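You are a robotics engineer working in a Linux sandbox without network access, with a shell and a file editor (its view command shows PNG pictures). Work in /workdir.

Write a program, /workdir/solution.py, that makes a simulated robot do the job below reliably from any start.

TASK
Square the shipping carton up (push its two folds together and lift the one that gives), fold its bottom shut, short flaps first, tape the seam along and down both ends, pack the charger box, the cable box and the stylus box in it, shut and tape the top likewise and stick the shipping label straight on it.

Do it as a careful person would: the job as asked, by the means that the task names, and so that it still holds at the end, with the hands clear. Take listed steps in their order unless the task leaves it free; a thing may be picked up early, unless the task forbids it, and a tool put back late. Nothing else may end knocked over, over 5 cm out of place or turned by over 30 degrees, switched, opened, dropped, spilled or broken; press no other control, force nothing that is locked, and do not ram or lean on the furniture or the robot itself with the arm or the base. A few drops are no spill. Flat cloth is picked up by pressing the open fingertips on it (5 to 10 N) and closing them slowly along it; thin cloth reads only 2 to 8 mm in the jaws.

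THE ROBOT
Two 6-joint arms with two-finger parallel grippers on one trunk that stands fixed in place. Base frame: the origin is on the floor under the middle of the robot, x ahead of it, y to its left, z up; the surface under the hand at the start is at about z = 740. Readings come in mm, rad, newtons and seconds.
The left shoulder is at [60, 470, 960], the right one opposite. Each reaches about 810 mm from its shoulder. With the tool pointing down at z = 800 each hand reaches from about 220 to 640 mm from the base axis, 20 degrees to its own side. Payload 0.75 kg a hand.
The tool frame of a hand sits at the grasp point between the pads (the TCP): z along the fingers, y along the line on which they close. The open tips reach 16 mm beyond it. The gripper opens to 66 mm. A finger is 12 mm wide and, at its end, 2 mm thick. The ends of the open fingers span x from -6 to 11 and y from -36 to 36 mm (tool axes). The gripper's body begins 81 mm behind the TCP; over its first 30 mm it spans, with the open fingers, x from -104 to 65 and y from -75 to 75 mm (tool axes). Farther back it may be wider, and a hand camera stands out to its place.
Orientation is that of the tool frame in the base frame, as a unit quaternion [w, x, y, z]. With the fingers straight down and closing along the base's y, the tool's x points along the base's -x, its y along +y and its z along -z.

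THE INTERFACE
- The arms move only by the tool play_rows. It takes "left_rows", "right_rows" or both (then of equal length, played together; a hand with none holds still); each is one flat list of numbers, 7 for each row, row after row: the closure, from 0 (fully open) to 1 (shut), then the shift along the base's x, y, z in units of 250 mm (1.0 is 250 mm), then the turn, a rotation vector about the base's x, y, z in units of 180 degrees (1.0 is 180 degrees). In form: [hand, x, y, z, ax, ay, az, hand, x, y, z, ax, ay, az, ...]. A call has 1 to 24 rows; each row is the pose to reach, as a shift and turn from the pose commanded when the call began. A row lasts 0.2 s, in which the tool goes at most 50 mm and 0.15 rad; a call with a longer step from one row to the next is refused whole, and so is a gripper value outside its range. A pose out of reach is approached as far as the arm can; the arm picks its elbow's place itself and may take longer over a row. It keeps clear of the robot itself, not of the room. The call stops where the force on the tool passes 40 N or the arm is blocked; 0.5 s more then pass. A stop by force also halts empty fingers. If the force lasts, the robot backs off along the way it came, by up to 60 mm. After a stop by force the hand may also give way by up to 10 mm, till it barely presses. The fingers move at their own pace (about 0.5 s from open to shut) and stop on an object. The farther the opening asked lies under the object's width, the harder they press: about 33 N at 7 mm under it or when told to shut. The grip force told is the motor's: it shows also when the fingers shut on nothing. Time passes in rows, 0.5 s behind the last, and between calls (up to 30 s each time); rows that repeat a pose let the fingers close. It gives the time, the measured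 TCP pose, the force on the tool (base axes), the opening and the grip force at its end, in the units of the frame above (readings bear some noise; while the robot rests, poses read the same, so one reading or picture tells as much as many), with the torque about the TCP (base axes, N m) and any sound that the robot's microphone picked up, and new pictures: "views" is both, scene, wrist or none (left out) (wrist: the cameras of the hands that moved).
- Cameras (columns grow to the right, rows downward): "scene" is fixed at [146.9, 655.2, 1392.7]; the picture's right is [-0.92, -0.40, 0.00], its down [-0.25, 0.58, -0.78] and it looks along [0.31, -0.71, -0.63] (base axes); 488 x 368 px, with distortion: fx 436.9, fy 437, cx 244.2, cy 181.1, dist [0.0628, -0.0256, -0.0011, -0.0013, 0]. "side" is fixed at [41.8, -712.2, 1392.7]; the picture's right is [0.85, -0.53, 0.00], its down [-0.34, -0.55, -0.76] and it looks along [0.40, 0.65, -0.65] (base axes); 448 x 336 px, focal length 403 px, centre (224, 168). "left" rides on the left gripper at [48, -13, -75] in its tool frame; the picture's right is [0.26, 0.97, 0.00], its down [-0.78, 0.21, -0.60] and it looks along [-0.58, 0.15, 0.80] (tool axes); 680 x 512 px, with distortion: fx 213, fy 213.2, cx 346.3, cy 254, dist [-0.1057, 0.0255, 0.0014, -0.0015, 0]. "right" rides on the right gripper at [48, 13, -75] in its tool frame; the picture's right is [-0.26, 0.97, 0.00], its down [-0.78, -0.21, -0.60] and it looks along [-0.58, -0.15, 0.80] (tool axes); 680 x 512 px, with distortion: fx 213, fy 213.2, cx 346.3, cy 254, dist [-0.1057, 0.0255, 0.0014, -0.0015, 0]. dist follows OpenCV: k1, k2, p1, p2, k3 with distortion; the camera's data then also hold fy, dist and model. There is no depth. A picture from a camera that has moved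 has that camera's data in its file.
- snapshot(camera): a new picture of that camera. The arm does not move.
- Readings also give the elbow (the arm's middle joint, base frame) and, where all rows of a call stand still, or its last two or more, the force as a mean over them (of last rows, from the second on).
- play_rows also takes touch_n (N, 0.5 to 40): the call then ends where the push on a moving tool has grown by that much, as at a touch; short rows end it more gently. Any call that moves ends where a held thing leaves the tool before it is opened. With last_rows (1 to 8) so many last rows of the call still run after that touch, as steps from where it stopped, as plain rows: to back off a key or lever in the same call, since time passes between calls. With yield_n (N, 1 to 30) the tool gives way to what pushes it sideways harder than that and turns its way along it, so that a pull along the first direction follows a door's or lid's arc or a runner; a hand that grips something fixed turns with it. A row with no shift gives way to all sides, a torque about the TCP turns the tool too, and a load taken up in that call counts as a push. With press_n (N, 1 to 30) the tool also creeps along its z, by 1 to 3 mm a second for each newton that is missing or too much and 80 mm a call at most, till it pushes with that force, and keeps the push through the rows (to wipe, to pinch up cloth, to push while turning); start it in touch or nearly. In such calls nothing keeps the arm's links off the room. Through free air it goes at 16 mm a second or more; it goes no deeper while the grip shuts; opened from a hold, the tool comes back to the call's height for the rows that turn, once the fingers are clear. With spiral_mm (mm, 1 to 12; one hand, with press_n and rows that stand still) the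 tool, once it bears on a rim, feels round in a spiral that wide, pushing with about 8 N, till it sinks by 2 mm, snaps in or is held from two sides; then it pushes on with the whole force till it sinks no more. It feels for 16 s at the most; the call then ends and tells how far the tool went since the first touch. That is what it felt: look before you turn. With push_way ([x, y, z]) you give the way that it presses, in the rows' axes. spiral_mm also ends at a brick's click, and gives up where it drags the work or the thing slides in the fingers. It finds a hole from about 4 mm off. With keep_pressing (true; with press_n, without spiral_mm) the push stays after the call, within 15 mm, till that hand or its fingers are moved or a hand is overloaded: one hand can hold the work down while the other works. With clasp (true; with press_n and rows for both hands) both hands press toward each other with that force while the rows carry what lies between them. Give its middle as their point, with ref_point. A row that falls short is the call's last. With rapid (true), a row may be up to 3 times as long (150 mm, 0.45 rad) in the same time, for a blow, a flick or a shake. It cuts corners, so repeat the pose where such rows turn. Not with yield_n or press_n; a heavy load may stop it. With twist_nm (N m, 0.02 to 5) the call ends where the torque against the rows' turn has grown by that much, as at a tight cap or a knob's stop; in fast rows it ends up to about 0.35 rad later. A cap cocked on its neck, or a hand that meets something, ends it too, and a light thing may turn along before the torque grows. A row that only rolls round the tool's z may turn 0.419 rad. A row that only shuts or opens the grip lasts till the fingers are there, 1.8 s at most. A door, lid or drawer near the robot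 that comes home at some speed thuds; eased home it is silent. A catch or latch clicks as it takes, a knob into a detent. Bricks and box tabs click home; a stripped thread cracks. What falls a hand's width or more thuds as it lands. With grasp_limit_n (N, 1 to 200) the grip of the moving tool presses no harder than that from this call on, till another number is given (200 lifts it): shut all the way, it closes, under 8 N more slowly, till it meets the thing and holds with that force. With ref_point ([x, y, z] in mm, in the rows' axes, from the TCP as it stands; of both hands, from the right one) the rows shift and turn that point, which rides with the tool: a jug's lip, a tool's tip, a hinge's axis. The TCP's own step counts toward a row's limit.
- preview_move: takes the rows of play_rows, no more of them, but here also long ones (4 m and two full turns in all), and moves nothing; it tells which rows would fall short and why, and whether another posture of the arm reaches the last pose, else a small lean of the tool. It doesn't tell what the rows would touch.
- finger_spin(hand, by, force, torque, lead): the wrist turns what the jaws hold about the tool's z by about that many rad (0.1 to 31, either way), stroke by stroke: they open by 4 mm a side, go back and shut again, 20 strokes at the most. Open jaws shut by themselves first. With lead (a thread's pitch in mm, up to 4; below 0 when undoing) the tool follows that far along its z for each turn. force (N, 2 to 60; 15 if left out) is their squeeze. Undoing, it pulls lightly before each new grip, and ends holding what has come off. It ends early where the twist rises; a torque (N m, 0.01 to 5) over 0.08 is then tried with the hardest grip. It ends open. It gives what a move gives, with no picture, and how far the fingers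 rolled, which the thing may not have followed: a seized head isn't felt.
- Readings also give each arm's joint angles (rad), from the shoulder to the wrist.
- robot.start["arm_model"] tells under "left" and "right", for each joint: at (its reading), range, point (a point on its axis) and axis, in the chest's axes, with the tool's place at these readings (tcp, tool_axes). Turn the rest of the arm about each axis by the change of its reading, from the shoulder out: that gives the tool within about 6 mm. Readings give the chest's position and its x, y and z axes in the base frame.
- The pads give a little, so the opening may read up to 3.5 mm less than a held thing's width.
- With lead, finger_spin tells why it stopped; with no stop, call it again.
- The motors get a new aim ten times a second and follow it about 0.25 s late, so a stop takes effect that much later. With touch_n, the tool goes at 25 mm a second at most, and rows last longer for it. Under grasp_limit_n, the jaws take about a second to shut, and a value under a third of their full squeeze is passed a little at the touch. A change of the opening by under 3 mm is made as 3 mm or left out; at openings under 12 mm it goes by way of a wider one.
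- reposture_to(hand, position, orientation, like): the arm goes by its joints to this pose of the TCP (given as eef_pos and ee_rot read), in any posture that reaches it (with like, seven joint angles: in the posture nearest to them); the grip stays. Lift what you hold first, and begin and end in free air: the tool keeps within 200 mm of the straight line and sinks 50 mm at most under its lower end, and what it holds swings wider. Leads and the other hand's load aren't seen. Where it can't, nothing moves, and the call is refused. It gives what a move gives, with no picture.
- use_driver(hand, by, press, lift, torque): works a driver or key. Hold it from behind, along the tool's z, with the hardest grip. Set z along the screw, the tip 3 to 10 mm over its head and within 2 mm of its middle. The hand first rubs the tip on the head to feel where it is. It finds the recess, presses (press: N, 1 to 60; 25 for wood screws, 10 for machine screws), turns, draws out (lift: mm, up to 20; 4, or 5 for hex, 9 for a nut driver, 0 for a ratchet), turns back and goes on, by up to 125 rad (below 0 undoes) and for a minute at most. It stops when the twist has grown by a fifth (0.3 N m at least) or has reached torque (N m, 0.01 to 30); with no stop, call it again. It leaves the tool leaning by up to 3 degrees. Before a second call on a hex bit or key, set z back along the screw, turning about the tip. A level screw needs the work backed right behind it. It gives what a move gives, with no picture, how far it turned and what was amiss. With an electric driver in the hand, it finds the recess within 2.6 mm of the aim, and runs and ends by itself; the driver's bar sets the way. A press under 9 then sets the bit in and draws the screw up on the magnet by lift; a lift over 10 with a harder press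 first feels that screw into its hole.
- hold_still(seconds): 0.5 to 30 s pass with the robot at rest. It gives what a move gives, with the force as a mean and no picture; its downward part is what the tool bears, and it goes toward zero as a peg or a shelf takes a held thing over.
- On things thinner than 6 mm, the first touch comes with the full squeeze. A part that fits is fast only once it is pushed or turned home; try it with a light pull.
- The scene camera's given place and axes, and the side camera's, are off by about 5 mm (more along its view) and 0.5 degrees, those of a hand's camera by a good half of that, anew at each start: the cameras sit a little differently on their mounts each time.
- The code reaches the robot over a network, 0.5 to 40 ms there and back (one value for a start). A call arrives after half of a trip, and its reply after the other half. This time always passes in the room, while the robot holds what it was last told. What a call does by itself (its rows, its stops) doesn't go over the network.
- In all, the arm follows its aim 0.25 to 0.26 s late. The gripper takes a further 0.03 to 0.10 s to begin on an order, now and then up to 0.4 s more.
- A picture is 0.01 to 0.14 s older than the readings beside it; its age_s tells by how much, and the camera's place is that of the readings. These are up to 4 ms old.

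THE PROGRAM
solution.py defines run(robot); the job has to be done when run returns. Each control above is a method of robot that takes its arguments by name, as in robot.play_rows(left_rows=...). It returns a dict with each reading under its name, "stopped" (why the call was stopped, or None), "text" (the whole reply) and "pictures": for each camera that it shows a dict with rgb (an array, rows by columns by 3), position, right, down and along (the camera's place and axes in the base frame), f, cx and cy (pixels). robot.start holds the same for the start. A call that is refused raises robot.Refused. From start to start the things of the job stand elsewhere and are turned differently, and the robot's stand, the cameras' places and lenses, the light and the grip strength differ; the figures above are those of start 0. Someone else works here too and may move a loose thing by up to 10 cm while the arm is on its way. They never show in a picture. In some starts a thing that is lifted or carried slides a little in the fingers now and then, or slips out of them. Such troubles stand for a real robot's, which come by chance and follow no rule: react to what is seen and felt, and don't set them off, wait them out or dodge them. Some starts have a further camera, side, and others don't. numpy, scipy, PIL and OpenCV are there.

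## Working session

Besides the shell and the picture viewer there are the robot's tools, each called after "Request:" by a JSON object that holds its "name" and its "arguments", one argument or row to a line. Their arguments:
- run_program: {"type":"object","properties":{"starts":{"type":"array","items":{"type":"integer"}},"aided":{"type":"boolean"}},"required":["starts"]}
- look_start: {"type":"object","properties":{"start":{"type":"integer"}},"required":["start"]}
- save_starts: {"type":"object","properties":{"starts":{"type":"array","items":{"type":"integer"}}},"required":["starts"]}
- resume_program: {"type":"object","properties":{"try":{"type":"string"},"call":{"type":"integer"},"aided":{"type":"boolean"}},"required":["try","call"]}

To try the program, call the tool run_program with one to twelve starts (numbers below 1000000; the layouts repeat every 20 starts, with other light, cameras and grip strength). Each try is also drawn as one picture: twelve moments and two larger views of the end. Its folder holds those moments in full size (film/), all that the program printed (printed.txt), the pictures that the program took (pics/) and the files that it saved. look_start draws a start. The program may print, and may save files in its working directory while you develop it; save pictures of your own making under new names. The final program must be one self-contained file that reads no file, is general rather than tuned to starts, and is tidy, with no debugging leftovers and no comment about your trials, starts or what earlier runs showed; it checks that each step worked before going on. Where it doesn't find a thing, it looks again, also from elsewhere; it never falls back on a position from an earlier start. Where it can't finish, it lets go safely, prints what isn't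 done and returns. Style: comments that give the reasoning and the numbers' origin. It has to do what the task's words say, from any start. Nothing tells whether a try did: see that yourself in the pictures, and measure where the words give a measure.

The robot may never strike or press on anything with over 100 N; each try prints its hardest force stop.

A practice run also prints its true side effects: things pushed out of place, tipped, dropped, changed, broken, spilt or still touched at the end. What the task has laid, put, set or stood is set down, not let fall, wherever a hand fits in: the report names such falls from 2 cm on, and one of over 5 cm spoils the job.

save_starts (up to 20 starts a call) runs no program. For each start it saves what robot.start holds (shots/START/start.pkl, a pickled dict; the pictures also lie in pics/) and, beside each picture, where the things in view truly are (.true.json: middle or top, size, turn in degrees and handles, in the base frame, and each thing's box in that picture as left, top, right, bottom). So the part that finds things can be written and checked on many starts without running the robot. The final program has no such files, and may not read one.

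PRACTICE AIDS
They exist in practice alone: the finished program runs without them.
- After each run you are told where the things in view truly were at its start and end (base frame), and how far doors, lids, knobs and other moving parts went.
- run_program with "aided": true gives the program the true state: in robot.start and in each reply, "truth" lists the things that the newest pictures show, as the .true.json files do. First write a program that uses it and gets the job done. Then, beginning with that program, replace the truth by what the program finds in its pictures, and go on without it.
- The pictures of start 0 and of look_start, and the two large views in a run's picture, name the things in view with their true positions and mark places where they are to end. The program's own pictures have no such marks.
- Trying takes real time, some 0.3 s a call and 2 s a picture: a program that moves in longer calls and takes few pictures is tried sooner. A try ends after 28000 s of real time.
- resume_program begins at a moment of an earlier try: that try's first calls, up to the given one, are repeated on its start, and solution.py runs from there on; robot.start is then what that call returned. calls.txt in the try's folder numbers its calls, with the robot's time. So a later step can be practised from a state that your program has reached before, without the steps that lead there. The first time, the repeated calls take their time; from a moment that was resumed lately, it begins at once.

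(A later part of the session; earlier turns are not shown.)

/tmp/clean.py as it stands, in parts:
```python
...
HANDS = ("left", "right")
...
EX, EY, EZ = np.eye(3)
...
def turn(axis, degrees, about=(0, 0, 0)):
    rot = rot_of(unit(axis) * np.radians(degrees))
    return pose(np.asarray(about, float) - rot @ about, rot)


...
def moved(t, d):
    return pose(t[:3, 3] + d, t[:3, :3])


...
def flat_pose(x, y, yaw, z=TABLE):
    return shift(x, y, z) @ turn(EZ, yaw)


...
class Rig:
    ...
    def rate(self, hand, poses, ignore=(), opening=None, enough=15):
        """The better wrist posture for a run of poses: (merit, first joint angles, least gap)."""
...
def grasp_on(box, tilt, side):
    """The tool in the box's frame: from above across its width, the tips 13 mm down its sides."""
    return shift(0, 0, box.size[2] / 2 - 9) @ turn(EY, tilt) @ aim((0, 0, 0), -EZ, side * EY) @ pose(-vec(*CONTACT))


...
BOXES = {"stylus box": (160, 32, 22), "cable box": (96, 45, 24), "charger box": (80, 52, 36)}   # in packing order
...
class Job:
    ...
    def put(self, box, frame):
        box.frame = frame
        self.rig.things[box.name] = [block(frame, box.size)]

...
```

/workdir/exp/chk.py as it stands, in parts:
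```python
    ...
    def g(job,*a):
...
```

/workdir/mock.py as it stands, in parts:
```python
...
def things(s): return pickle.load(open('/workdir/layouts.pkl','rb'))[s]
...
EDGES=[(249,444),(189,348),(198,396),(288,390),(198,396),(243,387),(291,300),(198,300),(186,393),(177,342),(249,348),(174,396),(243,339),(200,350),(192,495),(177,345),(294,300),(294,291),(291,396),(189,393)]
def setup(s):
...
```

View /tmp/a.png

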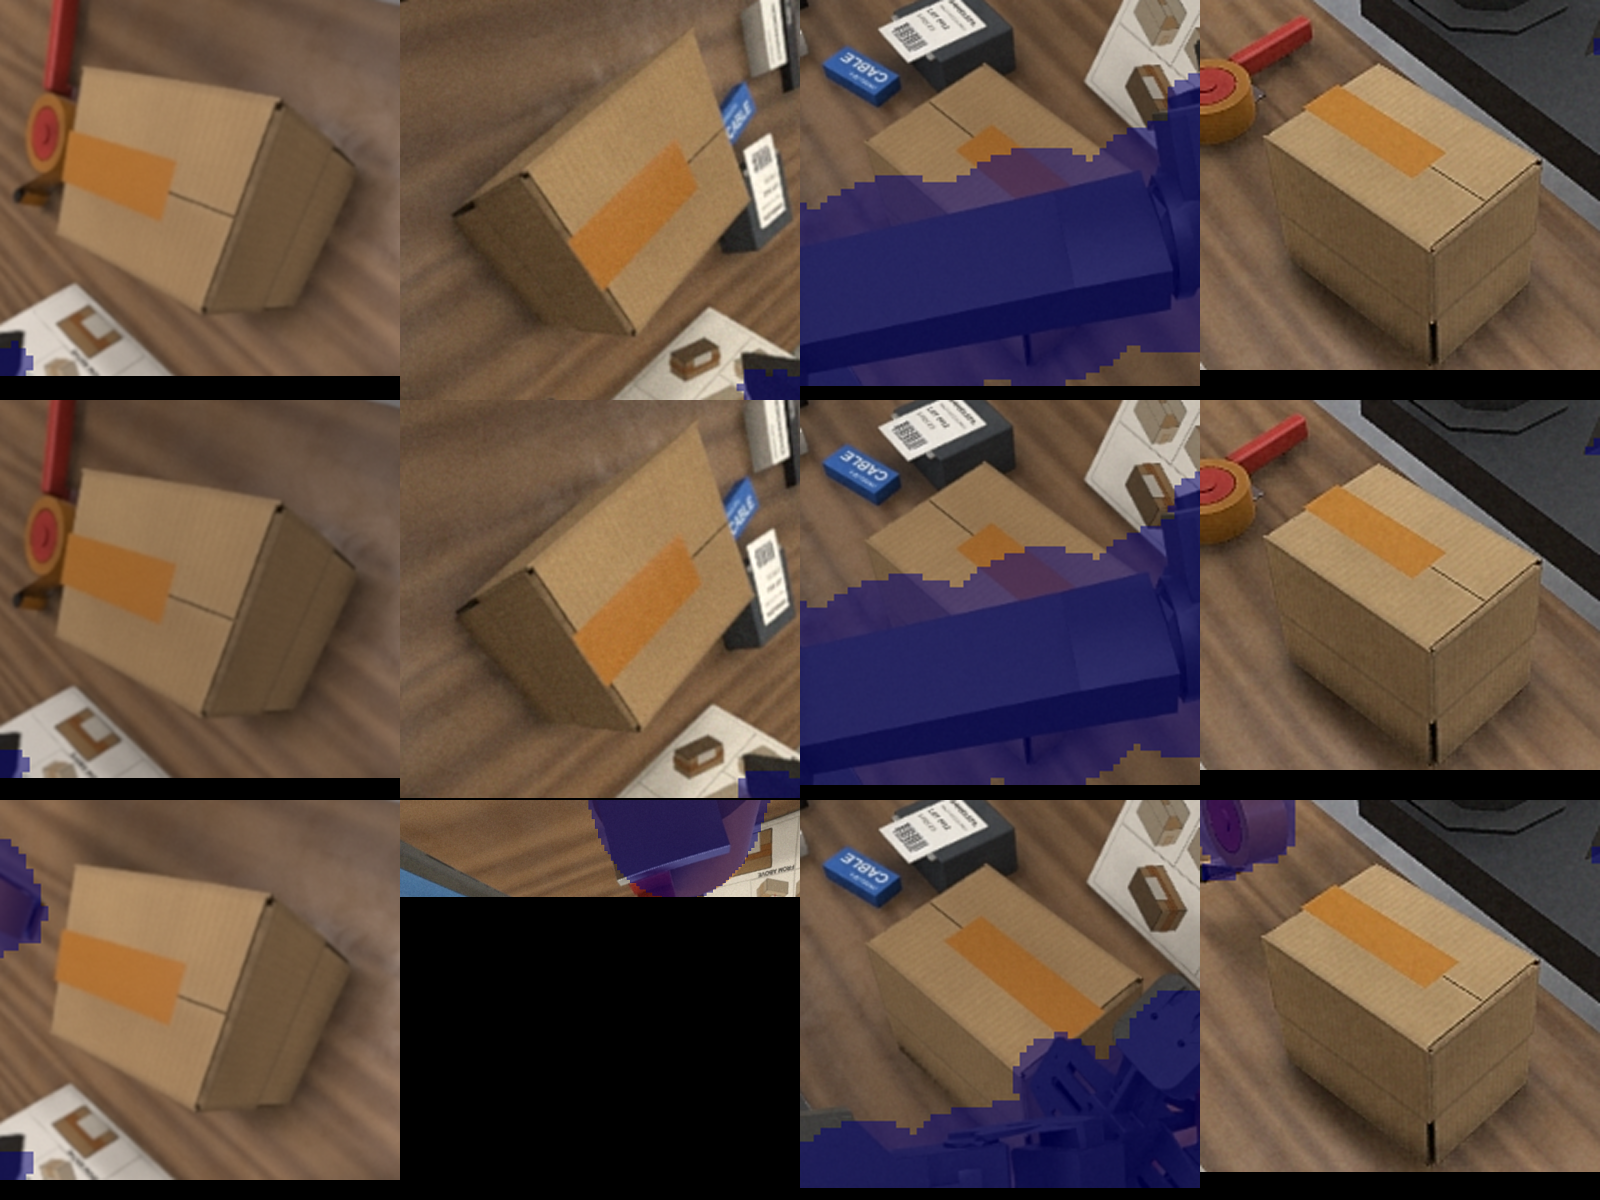

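```bash
cd /workdir && for D in runs/09[23]_start*; do echo "## $D"; grep -h -A1 -B1 "^#[0-9]* (-1[012][0-9], -\?[0-9]*, 78)" $D/out.txt | grep "^#[0-9]* (-\?[0-9]" | awk '{printf "%s", $0; if ($0 ~ /, 40\)/) print ""; else printf " || "}' | sed 's/phi [0-9]* lean -\?[0-9]*//g; s/C \[ */C[/g; s/  */ /g; s/roller //g' | cut -c1-200 ; done 2>&1 | head -90
```

```text
## runs/092_start20
## runs/092_start21
#305 (-112, -1, 78) [ 3. -125. -20.] play -1 e [ 0. -4. -2.] C[392. -211.] 4 rip || #306 (-112, -47, 78) [ 3. -125. -68.] play -1 e [ 1. -4. -1.] C[392. -211.] 4 rip || #307 (-243, -45, 40) [ 1. -250.
#413 (-113, 0, 78) [ -5. 126. -19.] phi -78 lean -0 play -1 e [ 0. -3. -3.] C[378. -211.] -171 rip || #414 (-113, -46, 78) [ -6. 125. -65.] phi -78 lean -1 play -2 e [ 1. -3. -1.] C[378. -211.] -171 r
#813 (-114, -1, 78) [ -9. 125. -17.] phi -75 lean -1 play -2 e [ 1. -5. -2.] C[395. -212.] -175 rip || #814 (-114, -47, 78) [-11. 126. -66.] phi -74 lean -2 play -4 e [ 2. -4. -1.] C[395. -212.] -175 
#924 (-111, -1, 78) [ 3. -125. -16.] play -2 e [ 0. -7. -2.] C[399. -214.] 8 rip || #925 (-111, -47, 78) [ 7. -125. -63.] play -3 e [ 1. -6. -1.] C[399. -214.] 8 rip, snap, rip || #926 (-243, -45, 40)
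## runs/092_start22
## runs/092_start23
## runs/092_start24
## runs/092_start26
## runs/092_start29
#329 (-111, -1, 78) [ 5. -125. -21.] play -3 e [ 0. -6. -3.] C[375. -212.] 8 rip || #330 (-111, -47, 78) [ 5. -125. -66.] play -3 e [ 1. -5. -1.] C[375. -213.] 9 rip || #331 (-243, -45, 40) [ -2. -258
#437 (-112, -1, 78) [ -4. 124. -18.] phi -77 lean -0 play -2 e [-0. -5. -3.] C[378. -211.] -171 rip || #438 (-112, -47, 78) [ -5. 125. -64.] phi -75 lean -1 play -3 e [ 0. -5. -0.] C[379. -211.] -171 
#778 (-113, -2, 78) [ -1. 126. -19.] phi -74 lean -0 play -4 e [-1. -5. -2.] C[384. -213.] -173 rip || #779 (-113, -48, 78) [ -3. 125. -63.] phi -74 lean -0 play -4 e [-0. -4. 0.] C[384. -213.] -173 r
#887 (-113, -2, 78) [ 6. -125. -19.] play -3 e [ 1. -6. -1.] C[383. -215.] 8 rip || #888 (-113, -48, 78) [ 8. -125. -65.] play -4 e [ 2. -5. 0.] C[383. -215.] 8 rip, snap, rip || #889 (-243, -45, 40) 
## runs/092_start30
## runs/092_start32
#370 (-110, -2, 78) [ 9. -126. -21.] play -3 e [ 3. -8. -3.] C[384. -203.] 12 rip || #371 (-110, -48, 78) [ -0. -125. -64.] play -3 e [ 2. -6. -0.] C[387. -202.] 14 rip || #372 (-243, -45, 40) [ -11. 
#473 (-112, 0, 78) [ 7. 125. -17.] phi -76 lean -3 play -3 e [-1. -4. -4.] C[385. -205.] -168 rip || #474 (-112, -45, 78) [ 6. 125. -61.] phi -76 lean -4 play -3 e [ 0. -3. -2.] C[385. -205.] -168 rip
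#856 (-112, 0, 78) [ -7. 126. -21.] phi -73 lean -1 play -5 e [ 1. -7. -3.] C[386. -227.] -173 rip || #857 (-112, -46, 78) [-14. 126. -70.] phi -72 lean -3 play -6 e [ 2. -5. -1.] C[386. -227.] -173 |
#960 (-113, -1, 78) [ 12. -125. -24.] play -6 e [ 1. -5. -3.] C[376. -212.] 8 rip || #961 (-113, -47, 78) [ 15. -126. -70.] play -6 e [ 1. -4. -1.] C[376. -212.] 8 rip, snap, rip || #962 (-243, -45, 4
## runs/092_start34
#312 (-113, 0, 78) [ 3. -126. -19.] play -1 e [-0. -3. -3.] C[383. -216.] 6 rip || #313 (-113, -45, 78) [ 6. -125. -65.] play -2 e [ 1. -3. -0.] C[384. -216.] 6 rip || #314 (-243, -45, 40) [ -5. -253.
#414 (-110, -2, 78) [ -5. 125. -20.] phi -79 lean -2 play -1 e [ 2. -6. -2.] C[367. -213.] -167 rip || #415 (-110, -48, 78) [ -4. 125. -62.] phi -76 lean -3 play -1 e [ 2. -6. -2.] C[368. -212.] -167 
#819 (-111, -1, 78) [-10. 126. -25.] phi -73 lean -3 play -5 e [ 1. -7. -2.] C[373. -220.] -173 rip || #820 (-111, -47, 78) [-14. 126. -72.] phi -72 lean -4 play -5 e [ 2. -6. -1.] C[373. -220.] -173 
#920 (-112, -1, 78) [ 6. -126. -25.] play -4 e [-0. -7. -4.] C[369. -220.] 9 rip || #921 (-112, -47, 78) [ 11. -126. -70.] play -4 e [ 2. -5. -1.] C[369. -220.] 9 rip, snap, rip || #922 (-243, -45, 40
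## runs/093_start20
#313 (-111, 0, 78) [ 8. -126. -26.] play -6 e [-0. -5. -4.] C[378. -215.] 4 rip || #314 (-111, -46, 78) [ 7. -126. -70.] play -6 e [ 0. -4. -1.] C[379. -214.] 4 || #315 (-243, -45, 40) [ 1. -257. -59.
#391 (-110, 1, 78) [ 11. -125. -23.] play -6 e [-1. -5. -4.] C[379. -214.] 4 rip || #392 (-110, -44, 78) [ 12. -126. -71.] play -7 e [ 1. -4. -2.] C[380. -214.] 5 rip || #393 (-243, -45, 40) [ 2. -263
#503 (-112, 0, 78) [-11. 126. -25.] phi -74 lean -3 play -6 e [-2. -5. -7.] C[365. -214.] -169 rip || #504 (-112, -45, 78) [ -9. 126. -67.] phi -73 lean -3 play -6 e [-1. -4. -2.] C[366. -214.] -168 r
#876 (-112, -1, 78) [ -9. 126. -22.] phi -73 lean -2 play -6 e [ 1. -7. -3.] C[376. -215.] -171 rip || #877 (-112, -47, 78) [ -9. 126. -64.] phi -73 lean -2 play -6 e [ 0. -6. 1.] C[376. -215.] -171 r
#982 (-112, -2, 78) [ 10. -126. -20.] play -6 e [ 0. -6. -1.] C[372. -214.] 8 rip || #983 (-112, -48, 78) [ 12. -125. -65.] play -6 e [ 1. -6. 1.] C[372. -214.] 8 rip, snap, rip || #984 (-243, -45, 40
## runs/093_start22
#427 (-112, 0, 78) [ 5. -125. -20.] play -2 e [ 0. -4. -3.] C[381. -210.] 9 rip || #428 (-112, -45, 78) [ 3. -126. -65.] play -3 e [ 1. -4. -1.] C[382. -211.] 10 rip || #429 (-243, -45, 40) [ -2. -256
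#531 (-111, 0, 78) [ -3. 126. -20.] phi -75 lean -1 play -3 e [ 0. -5. -2.] C[374. -214.] -172 rip || #532 (-111, -46, 78) [ -5. 125. -66.] phi -75 lean -1 play -3 e [ 1. -4. -0.] C[374. -214.] -172 r
#948 (-110, -1, 78) [ -4. 126. -21.] phi -73 lean -1 play -3 e [ 0. -6. -1.] C[377. -212.] -178 rip || #949 (-110, -47, 78) [ -6. 126. -68.] phi -73 lean -1 play -4 e [ 1. -5. -1.] C[377. -212.] -178 
#1053 (-112, -1, 78) [ 1. -126. -19.] play -3 e [-0. -4. -1.] C[371. -217.] 9 rip || #1054 (-112, -47, 78) [ 2. -126. -65.] play -3 e [ 1. -4. -1.] C[371. -217.] 9 rip, snap, rip || #1055 (-243, -45, 
## runs/093_start23
#310 (-112, 1, 78) [ 4. -126. -19.] play -2 e [-0. -4. -4.] C[394. -208.] 10 rip || #311 (-112, -44, 78) [ 6. -125. -65.] play -2 e [ 0. -4. -2.] C[394. -208.] 10 rip || #312 (-243, -45, 40) [ -0. -25
#451 (-111, 0, 78) [ -4. 126. -20.] phi -79 lean -1 play -1 e [ 1. -5. -4.] C[392. -210.] -171 rip || #452 (-111, -46, 78) [ -0. 127. -64.] phi -76 lean -3 play -2 e [ 1. -5. -2.] C[394. -210.] -169 r
## runs/093_start24
#326 (-111, 0, 78) [ 4. -125. -22.] play -6 e [ 0. -3. -2.] C[389. -220.] 9 || #327 (-111, -46, 78) [ 4. -126. -69.] play -6 e [ 1. -3. -0.] C[389. -220.] 9 || #328 (-243, -45, 40) [ -2. -263. -61.] p
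#386 (-112, 0, 78) [ 2. -125. -16.] play -4 e [ 2. -4. -4.] C[389. -221.] 9 || #387 (-112, -45, 78) [ 5. -125. -65.] play -5 e [ 2. -3. -4.] C[389. -221.] 9 || #388 (-243, -45, 40) [ 1. -260. -59.] pl
#458 (-112, 0, 78) [ 4. -124. -20.] play -5 e [ 1. -3. -3.] C[389. -221.] 9 || #459 (-112, -45, 78) [ 5. -125. -66.] play -6 e [ 1. -2. -1.] C[389. -221.] 9 || #460 (-243, -45, 40) [ 0. -261. -60.] pl
#526 (-111, 0, 78) [ 4. -125. -27.] play -6 e [-1. -3. -4.] C[389. -221.] 9 || #527 (-111, -46, 78) [ 3. -125. -72.] play -6 e [-0. -2. -1.] C[389. -221.] 9 || #528 (-243, -45, 40) [ 0. -264. -61.] pl
#599 (-112, 1, 78) [ 2. -125. -19.] play -5 e [ 0. -3. -3.] C[389. -221.] 9 || #600 (-112, -44, 78) [ 3. -125. -65.] play -5 e [ 0. -2. -1.] C[389. -221.] 9 || #601 (-243, -45, 40) [ 1. -261. -60.] pl
#668 (-113, 0, 78) [ 3. -125. -27.] play -6 e [-1. -2. -3.] C[389. -221.] 9 || #669 (-113, -46, 78) [ 5. -126. -72.] play -7 e [ 1. -1. -1.] C[389. -221.] 9 || #670 (-243, -45, 40) [ 3. -261. -61.] pl
#740 (-112, 1, 78) [ 4. -125. -19.] play -5 e [ 1. -3. -4.] C[389. -221.] 9 || #741 (-112, -44, 78) [ 2. -125. -65.] play -5 e [ 1. -2. -2.] C[389. -221.] 9 || #742 (-243, -45, 40) [ -0. -258. -60.] p
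#811 (-111, -2, 78) [ 7. -125. -25.] play -6 e [-0. -3. -3.] C[389. -221.] 9 || #812 (-111, -48, 78) [ 8. -125. -71.] play -6 e [ 0. -2. -0.] C[389. -221.] 9 snap, rip || #813 (-243, -45, 40) [ 5. -25
#914 (-111, 0, 78) [ -0. 125. -23.] phi -73 lean 0 play -5 e [ 1. -4. -3.] C[375. -218.] -169 || #915 (-111, -46, 78) [ -3. 126. -72.] phi -72 lean -1 play -7 e [ 0. -3. -2.] C[375. -218.] -169 || #91
#986 (-113, 0, 78) [ -3. 126. -25.] phi -72 lean -1 play -6 e [-0. -2. -3.] C[375. -218.] -169 || #987 (-113, -46, 78) [ -1. 125. -70.] phi -72 lean 0 play -6 e [ 0. -1. -2.] C[375. -218.] -169 || #98
#1066 (-111, 0, 78) [ -3. 125. -23.] phi -73 lean -1 play -5 e [ 1. -4. -4.] C[375. -218.] -169 || #1067 (-111, -46, 78) [ -4. 126. -71.] phi -72 lean -1 play -6 e [ 0. -3. -1.] C[375. -218.] -169 rip
#1173 (-113, -1, 78) [ 2. -125. -27.] play -7 e [-1. -2. -2.] C[372. -221.] 11 || #1174 (-113, -47, 78) [ 2. -126. -74.] play -7 e [-1. -1. -1.] C[371. -221.] 11 || #1175 (-243, -45, 40) [ -2. -262. -
#1644 (-111, -1, 78) [ 12. -127. -25.] play -7 e [ 1. -3. -3.] C[387. -216.] 4 || #1645 (-111, -47, 78) [ 13. -126. -69.] play -6 e [ 0. -3. -1.] C[387. -216.] 4 rip, snap, rip || #1646 (-243, -45, 40
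#1741 (-111, 0, 78) [-16. 127. -25.] phi -73 lean -4 play -7 e [ 0. -4. -4.] C[379. -220.] -169 || #1742 (-111, -46, 78) [-17. 126. -68.] phi -73 lean -4 play -6 e [ 0. -3. -1.] C[379. -220.] -169 || 
#1811 (-112, 0, 78) [ -4. 126. -7.] phi -77 lean -2 play -6 e [-1. -6. -2.] C[380. -218.] -169 rip || #1812 (-112, -46, 78) [ -4. 125. -52.] phi -77 lean -2 play -6 e [-1. -4. -1.] C[380. -217.] -169 
## runs/093_start26
#316 (-112, 0, 78) [ 3. -126. -16.] play -2 e [ 0. -6. -4.] C[404. -220.] 8 rip || #317 (-112, -45, 78) [ -5. -126. -58.] play -2 e [ 1. -4. -3.] C[409. -218.] 11 rip || #318 (-243, -45, 40) [ -21. -2
#419 (-112, 0, 78) [ -9. 126. -19.] phi -78 lean -3 play -2 e [ 2. -4. -4.] C[389. -215.] -167 rip || #420 (-112, -45, 78) [ -5. 125. -62.] phi -77 lean -3 play -1 e [ 3. -4. -2.] C[391. -214.] -166 r
#826 (-112, 0, 78) [ -8. 126. -18.] phi -74 lean -2 play -3 e [ 0. -7. -2.] C[405. -238.] -172 rip || #827 (-112, -46, 78) [-12. 126. -67.] phi -73 lean -3 play -4 e [ 1. -5. -1.] C[405. -238.] -172 r
#927 (-113, -2, 78) [ 11. -127. -20.] play -4 e [ 2. -6. -1.] C[391. -221.] 9 rip || #928 (-113, -48, 78) [ 19. -126. -70.] play -5 e [ 2. -3. -0.] C[391. -221.] 9 || #929 (-243, -45, 40) [ 11. -259. 
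## runs/093_start30
#376 (-112, 0, 78) [ 4. -125. -18.] play -2 e [ 0. -4. -3.] C[370. -212.] 8 rip || #377 (-112, -46, 78) [ 5. -125. -65.] play -2 e [ 1. -4. -3.] C[371. -212.] 8 rip || #378 (-243, -45, 40) [ -1. -251.
#486 (-111, 0, 78) [ -2. 126. -18.] phi -79 lean -0 play -2 e [ 1. -5. -2.] C[358. -210.] -165 rip || #487 (-111, -46, 78) [ -2. 126. -64.] phi -77 lean -2 play -3 e [ 2. -5. 0.] C[359. -209.] -164 ri
#865 (-108, -2, 78) [ -2. 126. -22.] phi -73 lean -0 play -5 e [ 1. -9. -1.] C[373. -215.] -171 rip || #866 (-108, -48, 78) [ -5. 126. -70.] phi -72 lean -1 play -6 e [ 2. -7. 0.] C[373. -215.] -171 r
#976 (-110, 0, 78) [ 8. -127. -21.] play -5 e [ 3. -7. -3.] C[369. -217.] 9 rip || #977 (-110, -46, 78) [ 14. -126. -69.] play -6 e [ 3. -6. -3.] C[369. -217.] 9 rip, snap, rip || #978 (-243, -45, 40)
## runs/093_start35
#314 (-110, 0, 78) [ 6. -126. -29.] play -7 e [ 1. -5. -3.] C[383. -216.] 7 rip || #315 (-110, -46, 78) [ 7. -126. -73.] play -7 e [ 1. -4. 1.] C[384. -216.] 7 || #316 (-243, -45, 40) [ 1. -263. -64.]
#425 (-111, 0, 78) [ -4. 125. -28.] phi -72 lean -1 play -7 e [-0. -5. -4.] C[364. -214.] -165 || #426 (-111, -46, 78) [ -4. 126. -73.] phi -72 lean -1 play -7 e [ 0. -5. -2.] C[364. -214.] -164 rip |
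```

```bash
cd /workdir && cat src/20_motion.py
```

```text
# ----------------------------------------------------------------------- arms
# The readings come from the motors. What truly holds differs from them by a fixed offset in each
# joint and a shift of the arm's foot, and the hand's camera sits a little off its place. All poses
# in the task's steps are true ones; Arm converts.

ROW_UNITS = vec(250, 250, 250, np.pi, np.pi, np.pi)
STICTION = vec(3, 10, 7.5, 4, 4, 3) / 1000       # rad that each joint trails its command, measured
SAG = vec(0, 67, 15, 85, 85, 0) / 1e6            # rad for each mm of lever, measured
NO_LOAD = np.zeros((0, 4))


class Arm:
    def __init__(self, hand):
        self.hand = hand
        self.error = np.zeros(15)     # joint offsets (6), shift of the foot (3), camera mount (6)
        self.friction = STICTION
        self.opening = 66.0
        self.load = NO_LOAD           # balls round what the hand holds, in the tool frame

    def read(self, reply):
        w, x, y, z = reply[self.hand + "_ee_rot"]
        self.reading = pose(reply[self.hand + "_eef_pos"], Rotation.from_quat([x, y, z, w]).as_matrix())
        self.joints = np.array(reply[self.hand + "_joint angles"])[[0, 1, 3, 4, 5, 6]]
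        self.force = np.array(reply[self.hand + "_force"])
        self.width = reply[self.hand + "_opening"]

    def forget(self):
        """At the start and after a stop the rows count from the command that holds the arm where it is."""
        self.q, self.way = self.joints, np.zeros(6)
        self.sent = self.command(self.q)

    def true(self, q, error=None):
        error = self.error if error is None else error
        return moved(forward(self.hand, q + error[:6]), error[6:9])

    @property
    def tool(self):
        """Where the tool truly is."""
        return self.true(self.joints) @ inv(forward(self.hand, self.joints)) @ self.reading

    @property
    def goal(self):
        """Where the tool was last told to be."""
        return self.true(self.q)

    def solve(self, tool, flip):
        return inverse(self.hand, moved(tool, -self.error[6:9]), flip) - self.error[:6]

    def trace(self, poses, q):
        """Joint angles along the poses, going on from q; angles run on past their limits."""
        path = []
        for tool in poses:
            both = [self.solve(tool, flip) for flip in (False, True)]
            both = [q + wrap(b - q, 2 * np.pi) for b in both]
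            q = min(both, key=lambda b: np.abs(b - q).sum())
            path.append(q)

    def command(self, q, blocked=False, trim=0):
        """The pose to ask for so that the joints, which trail and sag, come to q; blocked ones do not turn."""
        if not blocked:
            self.way = np.clip(self.way + (q - self.q) / 0.002, -1, 1)
        self.q = q
        # Sag and the shoulder's friction grow with the lever (mm) of the weight beyond each joint.
        tool, axes, points = chain(self.hand, q)
        middles = np.tile((points[3] + tool[:3, 3]) / 2, (6, 1))
        middles[1] = 0.35 * points[2] + 0.4 * points[3] + 0.25 * tool[:3, 3]
        lever = (np.cross(middles - points, -EZ) * axes).sum(1)
        self.friction = STICTION + vec(0, 23e-6, 0, 0, 0, 0) * np.abs(lever)
        return forward(self.hand, q + self.way * self.friction - SAG * lever + trim)

    def balls(self, q, opening=None):
        """Balls (x, y, z, radius) that cover the arm, its hand and its load."""
        half = (self.opening if opening is None else opening) / 2
        tool, _, points = chain(self.hand, q + self.error[:6])
        fingers = [(x, s * (half + y), z, r) for s in (-1, 1) for x, y, z, r in FINGER]
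        local = np.vstack([fingers, BODY, (48, 13 * SIDE[self.hand], -80, 21), self.load])
        links = [points[3] + s * (points[2] - points[3]) for s in np.linspace(0, 1, 7)] + [(points[1] + points[2]) / 2]
        centres = np.vstack([at(tool, local[:, :3]), links]) + self.error[6:9]
        return np.c_[centres, np.r_[local[:, 3], 40, 40, 42, 42, 42, 45, 55, 55]]


# The gripper as balls in the tool frame, from the task sheet and from the hands' views of each other.
FINGER = [(2, 1, 12, 4), (3, 3, 0, 7), (5, 7, -18, 12), (8, 12, -42, 20), (6, 14, -68, 22)]
BODY = [(-5, y, -100, 26) for y in (-56, -28, 0, 28, 56)] + [
    (-55, 0, -108, 28), (-82, 0, -108, 27), (0, 0, -135, 40), (0, 0, -170, 40)]


def block(frame, size, centre=(0, 0, 0)):
    """An obstacle: the inverse of its pose and half its size."""
    return inv(frame @ pose(centre)), np.asarray(size, float) / 2


def clearance(balls, blocks, others=None):
    """The least gap between the balls and the blocks or the other balls."""
    frames, halves = np.array([b[0] for b in blocks]), np.array([b[1] for b in blocks])
    out = np.abs(balls[:, :3] @ frames[:, :3, :3].transpose(0, 2, 1) + frames[:, None, :3, 3]) - halves[:, None]
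    gaps = np.linalg.norm(np.maximum(out, 0), axis=2) + np.minimum(out.max(2), 0) - balls[:, 3]
    if others is None:
        return gaps.min()
    apart = np.linalg.norm(balls[:, None, :3] - others[:, :3], axis=2) - balls[:, 3:] - others[:, 3]
    return min(gaps.min(), apart.min())


def slack(path):
    """How far the joints stay from their limits, in rad."""
    return min((path - LIMITS[:, 0]).min(), (LIMITS[:, 1] - path).min())


def densify(waypoints, mm, rad):
    """Straight lines through the waypoints ({hand: poses}) in steps that all hands take together."""
    lists = list(waypoints.values())
    out = [[] for _ in lists]
    for i in range(1, len(lists[0])):
        steps = int(max(max(np.divide(gap(w[i - 1], w[i]), (mm, rad))) for w in lists)) + 1
        for rows, w in zip(out, lists):
            rows += [blend(w[i - 1], w[i], (k + 1) / steps) for k in range(steps)]
    return dict(zip(waypoints, out))


def between(a, b, rad):
    steps = int(np.abs((b - a) * (2, 2, 1.5, 1, 1, 0.7)).max() / rad) + 1
    return [a + (b - a) * (k + 1) / steps for k in range(steps)]


def find_way(start, goal, free):
    """Joint waypoints from start to goal by two random trees that grow together (RRT-Connect)."""
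    def open_line(a, b):
        return all(free(q) for q in between(a, b, 0.05))

    if open_line(start, goal):
        return [start, goal]
    random = np.random.default_rng(0)
    trees = [[[start]], [[goal]]]
    for round_ in range(1500):
        spread = vec(0.4, 0.5, 0.5, 0.6, 0.6, 0.6) * (0.5 + round_ / 150)
        target = start + (goal - start) * random.uniform(-0.1, 1.1) + random.normal(size=6) * spread
        target = np.clip(target, LIMITS[:, 0] + 0.1, LIMITS[:, 1] - 0.1)
        ends = []
        for tree in trees[::1 if round_ % 2 else -1]:
            branch = min(tree, key=lambda b: np.abs(b[-1] - target).sum())
            reached = list(itertools.takewhile(free, between(branch[-1], target, 0.05)))
            if not reached:
                break
            tree.append(branch + [reached[-1]])
            ends.append(reached[-1])
            target = reached[-1]
        if len(ends) == 2 and np.allclose(*ends):
            way = trees[0][-1] + trees[1][-1][-2::-1]
            way = [start] + [q for a, b in zip(way, way[1:]) for q in between(a, b, 0.3)]
            short = [0]
            while short[-1] < len(way) - 1:
                short.append(next((k for k in range(len(way) - 1, short[-1] + 1, -1)
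                                   if open_line(way[short[-1]], way[k])), short[-1] + 1))
            return [way[k] for k in short]
    raise Failed("no free way for the arm")


class Rig:
    """Both arms, and the things that they have to keep clear of."""

    def __init__(self, robot):
        self.robot = robot
        self.arms = {hand: Arm(hand) for hand in HANDS}
        self.fixed = {name: View(picture).camera for name, picture in robot.start["pictures"].items() if name not in HANDS}
        self.take(robot.start)
        for arm in self.arms.values():
            arm.forget()
        # The robot's platform has its top at z = 833 and its front at x = 175; commands lead the hand by up to 9 mm.
        self.things = {"table": [block(shift(400, 0, TABLE - 100), (3000, 3000, 200))],
                       "robot": [block(shift(0, 0, 815), (368, 1240, 40))]
                       + [block(pose(shoulder(h)), (190, 190, 200), (0, 0, -60)) for h in HANDS]}

    def take(self, reply):
        self.reply = reply
        for arm in self.arms.values():
            arm.read(reply)

    def other(self, hand):
        return self.arms[HANDS[hand == "left"]]

    def blocks(self, ignore=()):
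        return [b for name, group in self.things.items() if name not in ignore for b in group]

    def room(self, hand, q, ignore=(), opening=None):
        """The gap between this arm at q and all else."""
        arm, other = self.arms[hand], self.other(hand)
        room = clearance(arm.balls(q, opening)[:-2], self.blocks(ignore), None if "arm" in ignore else other.balls(other.q))
        if room < 30:
            # The robot keeps clear of its own body by its readings, errors and all.
            as_read = arm.balls(q - arm.error[:6], opening)[:-2] - np.r_[arm.error[6:9], 0]
            room = min(room, clearance(as_read, self.things["robot"]))
        return room

    def play(self, paths, rest=0, blocked=False, **options):
        """Run joint paths of equal length. False if the robot stopped on the way."""
        return self.send({hand: [self.arms[hand].command(q, blocked) for q in paths[hand]] for hand in paths}, rest, **options)

    def send(self, commands, rest=0, **options):
        arms = [self.arms[hand] for hand in commands]
        rows = densify({arm.hand: [arm.sent] + commands[arm.hand] for arm in arms}, 48, 0.145)
        rows = {hand: poses + poses[-1:] * rest for hand, poses in rows.items()}
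        for first in range(0, len(rows[arms[0].hand]), 24):
            part = {a.hand + "_rows": [float(x) for t in rows[a.hand][first:first + 24]
                                       for x in (1 - a.opening / 66, *offset(a.sent, t) / ROW_UNITS)] for a in arms}
            self.take(self.robot.play_rows(**part, **options))
            if self.reply["stopped"]:
                for arm in self.arms.values():
                    arm.forget()
                return False
            if "out of reach" in self.reply["text"]:
                # The call has ended at a pose that is not told; a move to where it is makes it known.
                for arm in arms:
                    arm.forget()
                    with contextlib.suppress(self.robot.Refused):
                        self.reposture(arm.hand, arm.joints)
                return False
            for arm in arms:
                arm.sent = rows[arm.hand][first:first + 24][-1]
        return True

    def line(self, waypoints, speed=100, rest=0, **options):
        """Straight lines through true poses ({hand: pose or poses}), at about this speed in mm/s."""
        waypoints = {hand: [self.arms[hand].goal] + list(np.reshape(w, (-1, 4, 4))) for hand, w in waypoints.items()}
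        paths = {hand: self.arms[hand].trace(poses, self.arms[hand].q)
                 for hand, poses in densify(waypoints, speed / 5, min(speed / 1200, 0.12)).items()}
        if min(slack(path) for path in paths.values()) < -0.01:
            raise Failed("a move lies out of the arm's reach")
        return self.play(paths, rest, **options)

    def settle(self, *hands, within=1.5, tries=3):
        """Take out what the joints still lack; only for hands that touch nothing."""
        for _ in range(tries):
            commands = {}
            for arm in (a for a in map(self.arms.get, hands) if gap(a.tool, a.goal)[0] > within):
                # Friction swallows small reversals, so a joint that went too far backs off and comes the same way again.
                q, lack = arm.q, arm.q - arm.trace([arm.tool], arm.q)[0]
                again = (np.abs(lack) > 0.001) & (lack * arm.way < np.abs(lack))
                back = arm.command(q - np.where(arm.way < 0, -0.005, 0.005) * again, trim=lack)
                commands[arm.hand] = [back] * 3 + [arm.command(q, trim=lack)]
            if not commands or not self.send(commands):
                return
            # Rows are relative, so counting from the plain command keeps the correction for later moves.
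            for arm in map(self.arms.get, commands):
                arm.sent = arm.command(arm.q)

    def insist(self, *hands):
        """Ask once more for what soft joints under load have not given."""
        arms = [self.arms[hand] for hand in hands]
        self.move({a.hand: moved(a.goal, np.clip(a.goal[:3, 3] - a.tool[:3, 3], -18, 18)) for a in arms}, 60)

    def grip(self, openings, rest=0, **options):
        for hand, opening in openings.items():
            self.arms[hand].opening = opening
        return self.play({hand: [self.arms[hand].q] for hand in openings}, rest, **options)

    def rate(self, hand, poses, ignore=(), opening=None, enough=15):
        """The better wrist posture for a run of poses: (merit, first joint angles, least gap)."""
        arm = self.arms[hand]
        poses = [poses[0]] + densify({hand: poses}, 25, 0.15)[hand]
        best = (-np.inf, None, -np.inf)
        for flip in (False, True):
            path = arm.trace(poses, arm.solve(poses[0], flip))
            spare = slack(path)
            if spare < 0.03 or np.abs(path[:, 4]).min() < 0.12:
                continue
            gap_ = min(self.room(hand, q, ignore, opening) for q in path)
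            # A straight wrist swings round fast, so it costs merit, as do joints near their ends.
            swing = np.abs(np.diff(path[:, 3])).max(initial=0)
            merit = (min(gap_, enough) + 30 * min(spare, 0.25) - 60 * max(swing - 0.25, 0)
                     - 0.5 * np.abs(path[0] - arm.q).sum() - 2 * max(np.abs(path[:, 3]).max() - 1.6, 0))
            best = max(best, (merit, path[0], gap_), key=lambda b: b[0])
        return best

    def best(self, hand, runs, ignore=(), opening=None, enough=15):
        """Of several runs of poses the best one's number, its first joint angles and its least gap."""
        rated = [self.rate(hand, run, ignore, opening, enough) for run in runs]
        k = max(range(len(runs)), key=lambda k: rated[k][0])
        return k, rated[k][1], rated[k][2]

    def approach(self, hand, runs, ignore=(), least=0, opening=None):
        """Go to where the best of the runs begins; gives its number."""
        k, q, gap_ = self.best(hand, runs, ignore, opening)
        print("   approach", hand, k, "of", len(runs), "gap %.0f" % gap_, q)
        if gap_ < least:
            raise Failed("the %s hand has no room" % hand)
        self.travel(hand, q)
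        self.settle(hand)
        return k

    def move(self, waypoints, speed=100, rest=0, **options):
        """A line that nothing should stop."""
        if not self.line(waypoints, speed, rest, **options):
            raise Failed("a move was stopped (%s)" % (self.reply["stopped"] or "out of reach"))

    def travel(self, hand, goal, ignore=(), margin=30):
        """Go to joint angles, or to a pose, round all that is known to stand in the way."""
        arm = self.arms[hand]
        if np.ndim(goal) == 2:
            goal = self.rate(hand, [goal], ignore)[1]
            if goal is None:
                raise Failed("a place lies out of the arm's reach")
        if np.abs(goal - arm.q).max() < 0.01:
            return
        ends = [(arm.true(q), self.room(hand, q, ignore)) for q in (arm.q, goal)]

        def free(q):
            # The margin narrows toward an end that is itself close to something.
            tool = arm.true(q)
            need = min(margin, *(gap_ - 2 + 0.15 * gap(tool, end)[0] for end, gap_ in ends))
            return self.room(hand, q, ignore) >= need

        way = find_way(arm.q, goal, free)
        path = [q for a, b in zip(way, way[1:]) for q in between(a, b, 0.11)]
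        # Poses do not tell the wrist which way to bend on from straight; there it goes by its joints.
        straight = ndimage.binary_dilation([abs(q[4]) < 0.15 for q in path])
        for by_joints, run in itertools.groupby(zip(straight, path), key=lambda s: s[0]):
            run = [q for _, q in run]
            if not (all(self.reposture(hand, q) for q in run[::-6][::-1]) if by_joints else self.play({hand: run})):
                raise Failed("the %s arm did not get through" % hand)

    def reposture(self, hand, q):
        arm, tool = self.arms[hand], forward(hand, q)
        x, y, z, w = Rotation.from_matrix(tool[:3, :3]).as_quat()
        self.take(self.robot.reposture_to(hand=hand, position=tool[:3, 3].tolist(), orientation=[w, x, y, z],
                                          like=np.insert(q, 2, 0).tolist()))
        for stopped in self.arms.values() if self.reply["stopped"] else [arm]:
            stopped.forget()
        arm.sent = arm.reading
        return not self.reply["stopped"]
```

```bash
cd /workdir && cat mock.py mk20; grep -n "platform" src/*.py | cut -c1-200
```

```text
"offline kinematic dry run: python3 mock.py [layouts]"
import glob,pickle,json,sys,time,io,contextlib,traceback
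src=''.join(open(f).read() for f in sorted(glob.glob('/workdir/src/*.py')))
src=src.replace('if before > 360:','if True:').replace('if 4 < before - apart() < 10:','if True:').replace('arm.width < 12','False')
open('/tmp/mocksrc.py','w').write(src); exec(compile(src,'/tmp/mocksrc.py','exec'))
np.set_printoptions(precision=1,suppress=True,linewidth=200)
def things(s): return pickle.load(open('/workdir/layouts.pkl','rb'))[s]
class Bot:
    n=0
    def hold_still(s,**k): pass
def send(self,commands,rest=0,**o):
    self.robot.n+=1
    for h in commands:
        a=self.arms[h]; a.joints=a.q; a.reading=forward(h,a.q); a.width=a.opening
        r=self.room(h,a.q,('carton','flaps','worked flaps','table','gun','label','feeder',*BOXES))
        if r<WORST[0]: B=a.balls(a.q)[:-2]; WORST[:]=r,h,['%s:%d'%(f.name,f.lineno) for f in traceback.extract_stack() if f.name[0]!='<'][:-4][-3:]+[n for n,b in self.things.items() if b and abs(clearance(B,b)-r)<.01]
    self.reply={'stopped':None,'heard':'rip snap'}; return True
def reposture(self,h,q):
    a=self.arms[h]; a.joints=a.q=q; a.reading=forward(h,q); return True
Rig.send=send; Rig.reposture=reposture; Rig.settle=lambda *a,**k:None
WORST=[99]
nop=lambda *a,**k:None
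st=cs=watch_gun=watch_label=look_round=look=record=nop
def sight_gun(job): return True
def fit_held_label(v,p): return np.eye(4),1
def sight_stuck_label(job):
    sight_carton(job); return None if 'label' in job.rig.things else inv(job.carton.frame)@over_carton(job,0,0)
def tp(T,n): t=T[n]; return flat_pose(t['centre'][0],t['centre'][1],t['yaw'],t['centre'][2])
def sight_box(*a): return True
def find_box(job,box): job.put_inside(box)
shade=nop
def sight_flat(job): park(job.rig,'left'); gaze(job.rig,'right',job.flat[:3,3],(0,20),(80,),330,(0,180))
def sight_carton(job,hands=HANDS): carton_views(job,hands); job.doubts=[]
def tape_gaps(job,v):
    if not job.carton.taped: job.m=0
    if job.m==1: job.m=2; return vec(50,60)
    return vec(*([-50,60],0,[-50,-60],[])[job.m])
_ls=lay_strip
def lay_strip(job): _ls(job); job.m+=1
def sight_hold(job):
    l=LEAN-8*job.carton.turned+DL; set_hold(job,inv(raised(np.eye(4),90,l))@turn(EY,90,(150,0,-29)))
def sight_label(job,move=True):
    if move: gaze(job.rig,'left',job.label[:3,3],(-20,-50),(65,),170,(0,180,90,-90))
DL=0
EDGES=[(249,444),(189,348),(198,396),(288,390),(198,396),(243,387),(291,300),(198,300),(186,393),(177,342),(249,348),(174,396),(243,339),(200,350),(192,495),(177,345),(294,300),(294,291),(291,396),(189,393)]
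def setup(s):
    T=things(s); R=Bot(); R.start=pickle.load(open(f'/workdir/shots/{s}/start.pkl','rb')); g=Rig(R); job=Job(g)
    F=tp(T,'shipping carton')@turn(EZ,90)@shift(0,-74,0); F[2,3]=TABLE; job.lay_flat(F)
    for b in job.boxes.values(): job.put(b,tp(T,b.name))
    job.put_gun(tp(T,'red tape gun')@shift(0,2,0)); job.gun_place=job.gun; job.put_label(tp(T,'shipping label')@turn(EZ,90))
    F=tp(T,'leaflet'); F[2,3]=TABLE; job.put_leaflet(F)
    job.front,job.left_edge=EDGES[s]
    for h in HANDS: park(g,h)
    return job
if __name__=='__main__':
  for s in map(int,sys.argv[1:]) if sys.argv[1:] else range(20):
    out=io.StringIO(); t=time.time(); msg='ok'; name='setup'; W=[]
    with contextlib.redirect_stdout(out):
        try:
            job=setup(s)
            for name,f in STEPS[1:]:
                WORST[:]=[99]; print('==',name); f(job)
                if WORST[0]<8: W.append('%s %.0f %s %s'%(name,*WORST))
        except Exception as e: msg='%s: %r in %s'%(name,e,[f.name for f in traceback.extract_tb(e.__traceback__)][1:]); traceback.print_exc(file=sys.stdout)
    open('/tmp/mock%d.txt'%s,'w').write(out.getvalue())
    print(s,'%.0fs'%(time.time()-t),msg,W,flush=True)
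def why(g,hand,run,ignore=()):
    a=g.arms[hand]; P=[run[0]]+densify({hand:run},25,.15)[hand]; out=[]
    for flip in (False,True):
        path=a.trace(P,a.solve(P[0],flip)); S=np.minimum(path-LIMITS[:,0],LIMITS[:,1]-path); i,j=np.unravel_index(S.argmin(),S.shape)
        G={n:[clearance(a.balls(q)[:-2],b) for q in path] for n,b in g.things.items() if b and n not in ignore}; n=min(G,key=lambda n:min(G[n]))
        out.append((min(S.min()*100,min(G[n])),'j%d %.2f@%d w%.2f %s %.0f@%d/%d'%(j,S.min(),i,np.abs(path[:,4]).min(),n,min(G[n]),np.argmin(G[n]),len(path))))
    return max(out)
#!/bin/bash
cd /workdir; export OMP_NUM_THREADS=1 OPENBLAS_NUM_THREADS=1
python3 mock.py 0 1 2 3 4 5 6 7 8 9 > /tmp/m1.txt 2>&1 & sleep 1; python3 mock.py 10 11 12 13 14 15 16 17 18 19 > /tmp/m2.txt 2>&1; wait; cat /tmp/m1.txt /tmp/m2.txt | cut -c1-250
src/20_motion.py:171:        # The robot's platform has its top at z = 833 and its front at x = 175; commands lead the hand by up to 9 mm.
src/80_tape.py:221:        # Along the robot's x the hands stand steeper, to keep clear of its platform and of the leaflet.
src/85_label.py:29:    The flatter the fingers, the less they bend the label; near the robot's platform they have to be steep."""
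```

```bash
cd /workdir && python3 mock.py 15; grep "carry\|==" /tmp/mock15.txt | head -20; grep "carry\|survey\|^==\|sight_box" runs/093_start35/out.txt | head -30; cat > /tmp/t1.py <<'E'
import sys; sys.path.insert(0,'/workdir')
from mock import *
for s in range(20):
    T=things(s); print(s,EDGES[s],[(n[:3],np.round(T[n]['centre'][:2]).astype(int).tolist(),round(T[n]['yaw'])) for n in BOXES])
E
python3 /tmp/t1.py
```

```text
15 18s ok ["squaring the carton -9 right ['clear_away:1540', 'put_aside:1530', 'carry:1496', 'robot']", "standing it up 8 right ['stand_up:1742', 'robot']", "labelling 3 left ['stick_label:2372', 'lay_label:2358', 'robot']"]
== squaring the carton
   carry left charger box (-45, 1) 0 merits 5 11 [300. 260.]
   carry right stylus box (45, -1) 25 merits -10 4 [260.   0.]
   carry left stylus box (0, 1) 0 merits 15 15 [400. 240.]
== standing it up
== folding the bottom shut
== taping the bottom
== turning it over
== opening the top
== packing
   carry left stylus box (0, -1) 0 merits 15 15 [260.   0.]
   carry right stylus box (0, -1) 0 merits 14 5 [ 359. -217.]
   carry left cable box (0, 1) 0 merits 15 15 [260.   0.]
   carry right cable box (10, -1) 0 merits 13 7 [ 411. -207.]
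   carry left charger box (0, -1) 0 merits 15 15 [260.   0.]
   carry right charger box (-10, 1) 0 merits 13 13 [ 385. -212.]
== folding the top shut
== taping the top
== labelling
== clearing the hands
== 0 finding the things
#64 survey front 180 left 342 err -3 -0 -0.2 | err -5 -2 1.2 | err -3 -3 -1.3 | err 2 -6 0.9 | err -3 -3 1.3 | err -2 -4 -0.1
== 1 squaring the carton
   carry left charger box (45, -1) 0 merits 4 10 [300. 260.]
#67 sight_box err -3 -3 -0.6 (80, 52, 36)
#70 sight_box err -3 -1 -0.6 (80, 52, 36)
== 2 standing it up
== 3 folding the bottom shut
== 4 taping the bottom
== 5 turning it over
== 6 opening the top
== 7 packing
0 (249, 444) [('sty', [281, 178], -80), ('cab', [403, 78], -49), ('cha', [419, 226], 76)]
1 (189, 348) [('sty', [251, 68], -93), ('cab', [455, 173], 0), ('cha', [348, -23], -114)]
2 (198, 396) [('sty', [270, 75], -88), ('cab', [337, 87], 107), ('cha', [513, -29], -168)]
3 (288, 390) [('sty', [392, 132], -102), ('cab', [555, 233], 54), ('cha', [494, -3], -95)]
4 (198, 396) [('sty', [252, 113], -85), ('cab', [392, 135], 107), ('cha', [357, 4], -106)]
5 (243, 387) [('sty', [314, 58], -107), ('cab', [444, 169], 11), ('cha', [431, 33], 176)]
6 (291, 300) [('sty', [425, 32], 161), ('cab', [495, 139], 20), ('cha', [461, -119], -162)]
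7 (198, 300) [('sty', [291, 17], -175), ('cab', [328, 116], 4), ('cha', [394, -89], -90)]
8 (186, 393) [('sty', [270, 110], 10), ('cab', [230, 209], -72), ('cha', [313, 25], -87)]
9 (177, 342) [('sty', [287, 109], 143), ('cab', [536, -108], -172), ('cha', [281, -62], -86)]
10 (249, 348) [('sty', [340, 28], -165), ('cab', [607, -70], -26), ('cha', [355, 132], 119)]
11 (174, 396) [('sty', [412, -20], -176), ('cab', [262, 247], 175), ('cha', [264, -54], 162)]
12 (243, 339) [('sty', [320, 25], -88), ('cab', [408, 142], 101), ('cha', [434, -39], -106)]
13 (200, 350) [('sty', [329, 128], 106), ('cab', [434, 150], 140), ('cha', [427, 10], 13)]
14 (192, 495) [('sty', [258, 123], -97), ('cab', [357, 255], 98), ('cha', [356, 84], 37)]
15 (177, 345) [('sty', [220, 25], -88), ('cab', [320, 160], -34), ('cha', [386, -58], -7)]
16 (294, 300) [('sty', [371, -53], 102), ('cab', [423, 98], -126), ('cha', [495, -84], -64)]
17 (294, 291) [('sty', [415, 30], 174), ('cab', [446, 138], -80), ('cha', [454, -111], -21)]
18 (291, 396) [('sty', [370, 75], -88), ('cab', [455, 112], 122), ('cha', [477, -3], -59)]
19 (189, 393) [('sty', [257, 96], -95), ('cab', [375, 262], -33), ('cha', [370, 62], -165)]
```

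```bash
cd /workdir && cat > /tmp/t1.py <<'E'
import sys; sys.path.insert(0,'/workdir')
from mock import *
job=setup(15); g=job.rig; box=job.boxes['stylus box']; job.put(job.boxes['charger box'],flat_pose(300,260,0,758))
F0=box.frame
for dx in (0,-3,-6):
  job.put(box,moved(F0,dx*EX))
  for hand in HANDS:
    res=[]
    for yaw,lean,off in itertools.product((0,15,-15,25,-25),(0,8,-8,12,-12,16,-16,20,-20,25,-25),(0,)):
      for tilt,side in itertools.product((0,10,-10,20,-20,30,-30,45,-45),(1,-1)):
        frame=box.frame@turn(EZ,yaw)@turn(EX,lean); tool=frame@grasp_on(box,tilt,side); op=min(box.size[1]+16+abs(yaw),66)
        m,q,room=g.rate(hand,[moved(tool,70*EZ),tool],(box.name,'arm'),op,9)
        if room>-8: res.append((round(room),yaw,lean,tilt,side))
    best={}
    for r in res: best[r[1],r[2]]=max(best.get((r[1],r[2]),(-99,)),r)
    print(dx,hand,sorted(best.values(),reverse=True)[:22])
E
python3 /tmp/t1.py; ls -d runs/*start15 runs/*start35
```

```text
0 left [(0, 25, -16, 30, 1), (0, 0, -20, 20, 1), (0, -25, -16, -30, 1), (-1, -25, -12, -45, 1), (-2, 15, -20, 30, 1), (-2, 0, -25, 20, 1), (-2, -15, -20, -10, 1), (-3, 25, -12, 20, -1), (-3, 25, -20, 30, 1), (-3, 15, -16, 30, -1), (-3, 0, -16, 20, 1), (-3, -25, -20, 0, 1), (-4, -25, -8, -45, 1), (-5, 15, -25, 20, 1), (-5, -15, -16, -30, 1), (-5, -15, -25, 20, 1), (-6, 25, -8, 20, -1), (-6, 25, -25, 30, 1), (-6, 15, -12, 30, -1), (-6, -25, -25, 20, 1), (-7, 0, -12, 20, 1)]
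0 right [(2, 25, -12, 45, -1), (0, 25, -8, 45, -1), (0, 25, -16, 45, 1), (0, 0, -20, 30, 1), (-2, 15, -16, 45, 1), (-2, 15, -20, 45, 1), (-2, 0, -25, 45, -1), (-2, -15, -20, -10, 1), (-2, -25, -16, -20, 1), (-3, 25, -20, 45, 1), (-3, 0, -16, 20, 1), (-3, -25, -20, 0, 1), (-5, 15, -12, 45, -1), (-5, 15, -25, 45, 1), (-5, -15, -25, 20, 1), (-5, -25, -12, -20, 1), (-6, 25, 0, 45, -1), (-6, 25, -25, 45, 1), (-6, -25, -25, 20, 1), (-7, 0, -12, 20, 1), (-7, -15, -16, -10, 1)]
-3 left [(-1, 0, -20, 10, 1), (-1, -25, -16, -45, 1), (-2, 25, -16, 20, -1), (-2, 15, -20, 30, -1), (-2, 0, -25, 20, 1), (-3, 25, -20, 30, 1), (-3, -25, -20, -10, 1), (-4, -15, -20, -30, 1), (-4, -25, -12, -45, 1), (-5, 15, -25, 30, -1), (-5, -15, -25, 10, 1), (-6, 25, -12, 20, -1), (-6, 25, -25, 30, 1), (-6, 15, -16, 30, -1), (-6, 0, -16, 20, 1), (-6, -25, -25, 10, 1), (-7, -25, -8, -45, 1)]
-3 right [(0, 25, -12, 45, -1), (0, 25, -16, 45, 1), (-1, 0, -20, 10, 1), (-2, 15, -20, 45, 1), (-2, 0, -25, 30, 1), (-3, 25, -8, 45, -1), (-3, 25, -20, 45, 1), (-3, -25, -20, -10, 1), (-5, 15, -16, 45, 1), (-5, 15, -25, 45, 1), (-5, -15, -20, -10, 1), (-5, -15, -25, 10, 1), (-5, -25, -16, -20, 1), (-6, 25, -25, 45, 1), (-6, 0, -16, 20, 1), (-6, -25, -25, 10, 1)]
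-6 left [(-2, 0, -25, 20, 1), (-3, 25, -20, 30, 1), (-3, -25, -20, -30, 1), (-4, 0, -20, 10, 1), (-4, -25, -16, -45, 1), (-5, 25, -16, 20, -1), (-5, 15, -20, 30, -1), (-5, 15, -25, 30, -1), (-5, -15, -25, 0, 1), (-6, 25, -25, 30, 1), (-6, -25, -25, 0, 1), (-7, -15, -20, -30, 1), (-7, -25, -12, -45, 1)]
-6 right [(-2, 0, -25, 30, 1), (-3, 25, -12, 45, -1), (-3, 25, -16, 45, 1), (-3, 25, -20, 45, 1), (-4, 0, -20, 10, 1), (-4, -25, -20, -20, 1), (-5, 15, -20, 45, 1), (-5, 15, -25, 45, 1), (-5, -15, -25, 0, 1), (-6, 25, -8, 45, -1), (-6, 25, -25, 45, 1), (-6, -25, -25, 0, 1), (-8, -25, -16, -20, 1)]
runs/079_start15
runs/089_start15
runs/090_start15
runs/093_start35
```

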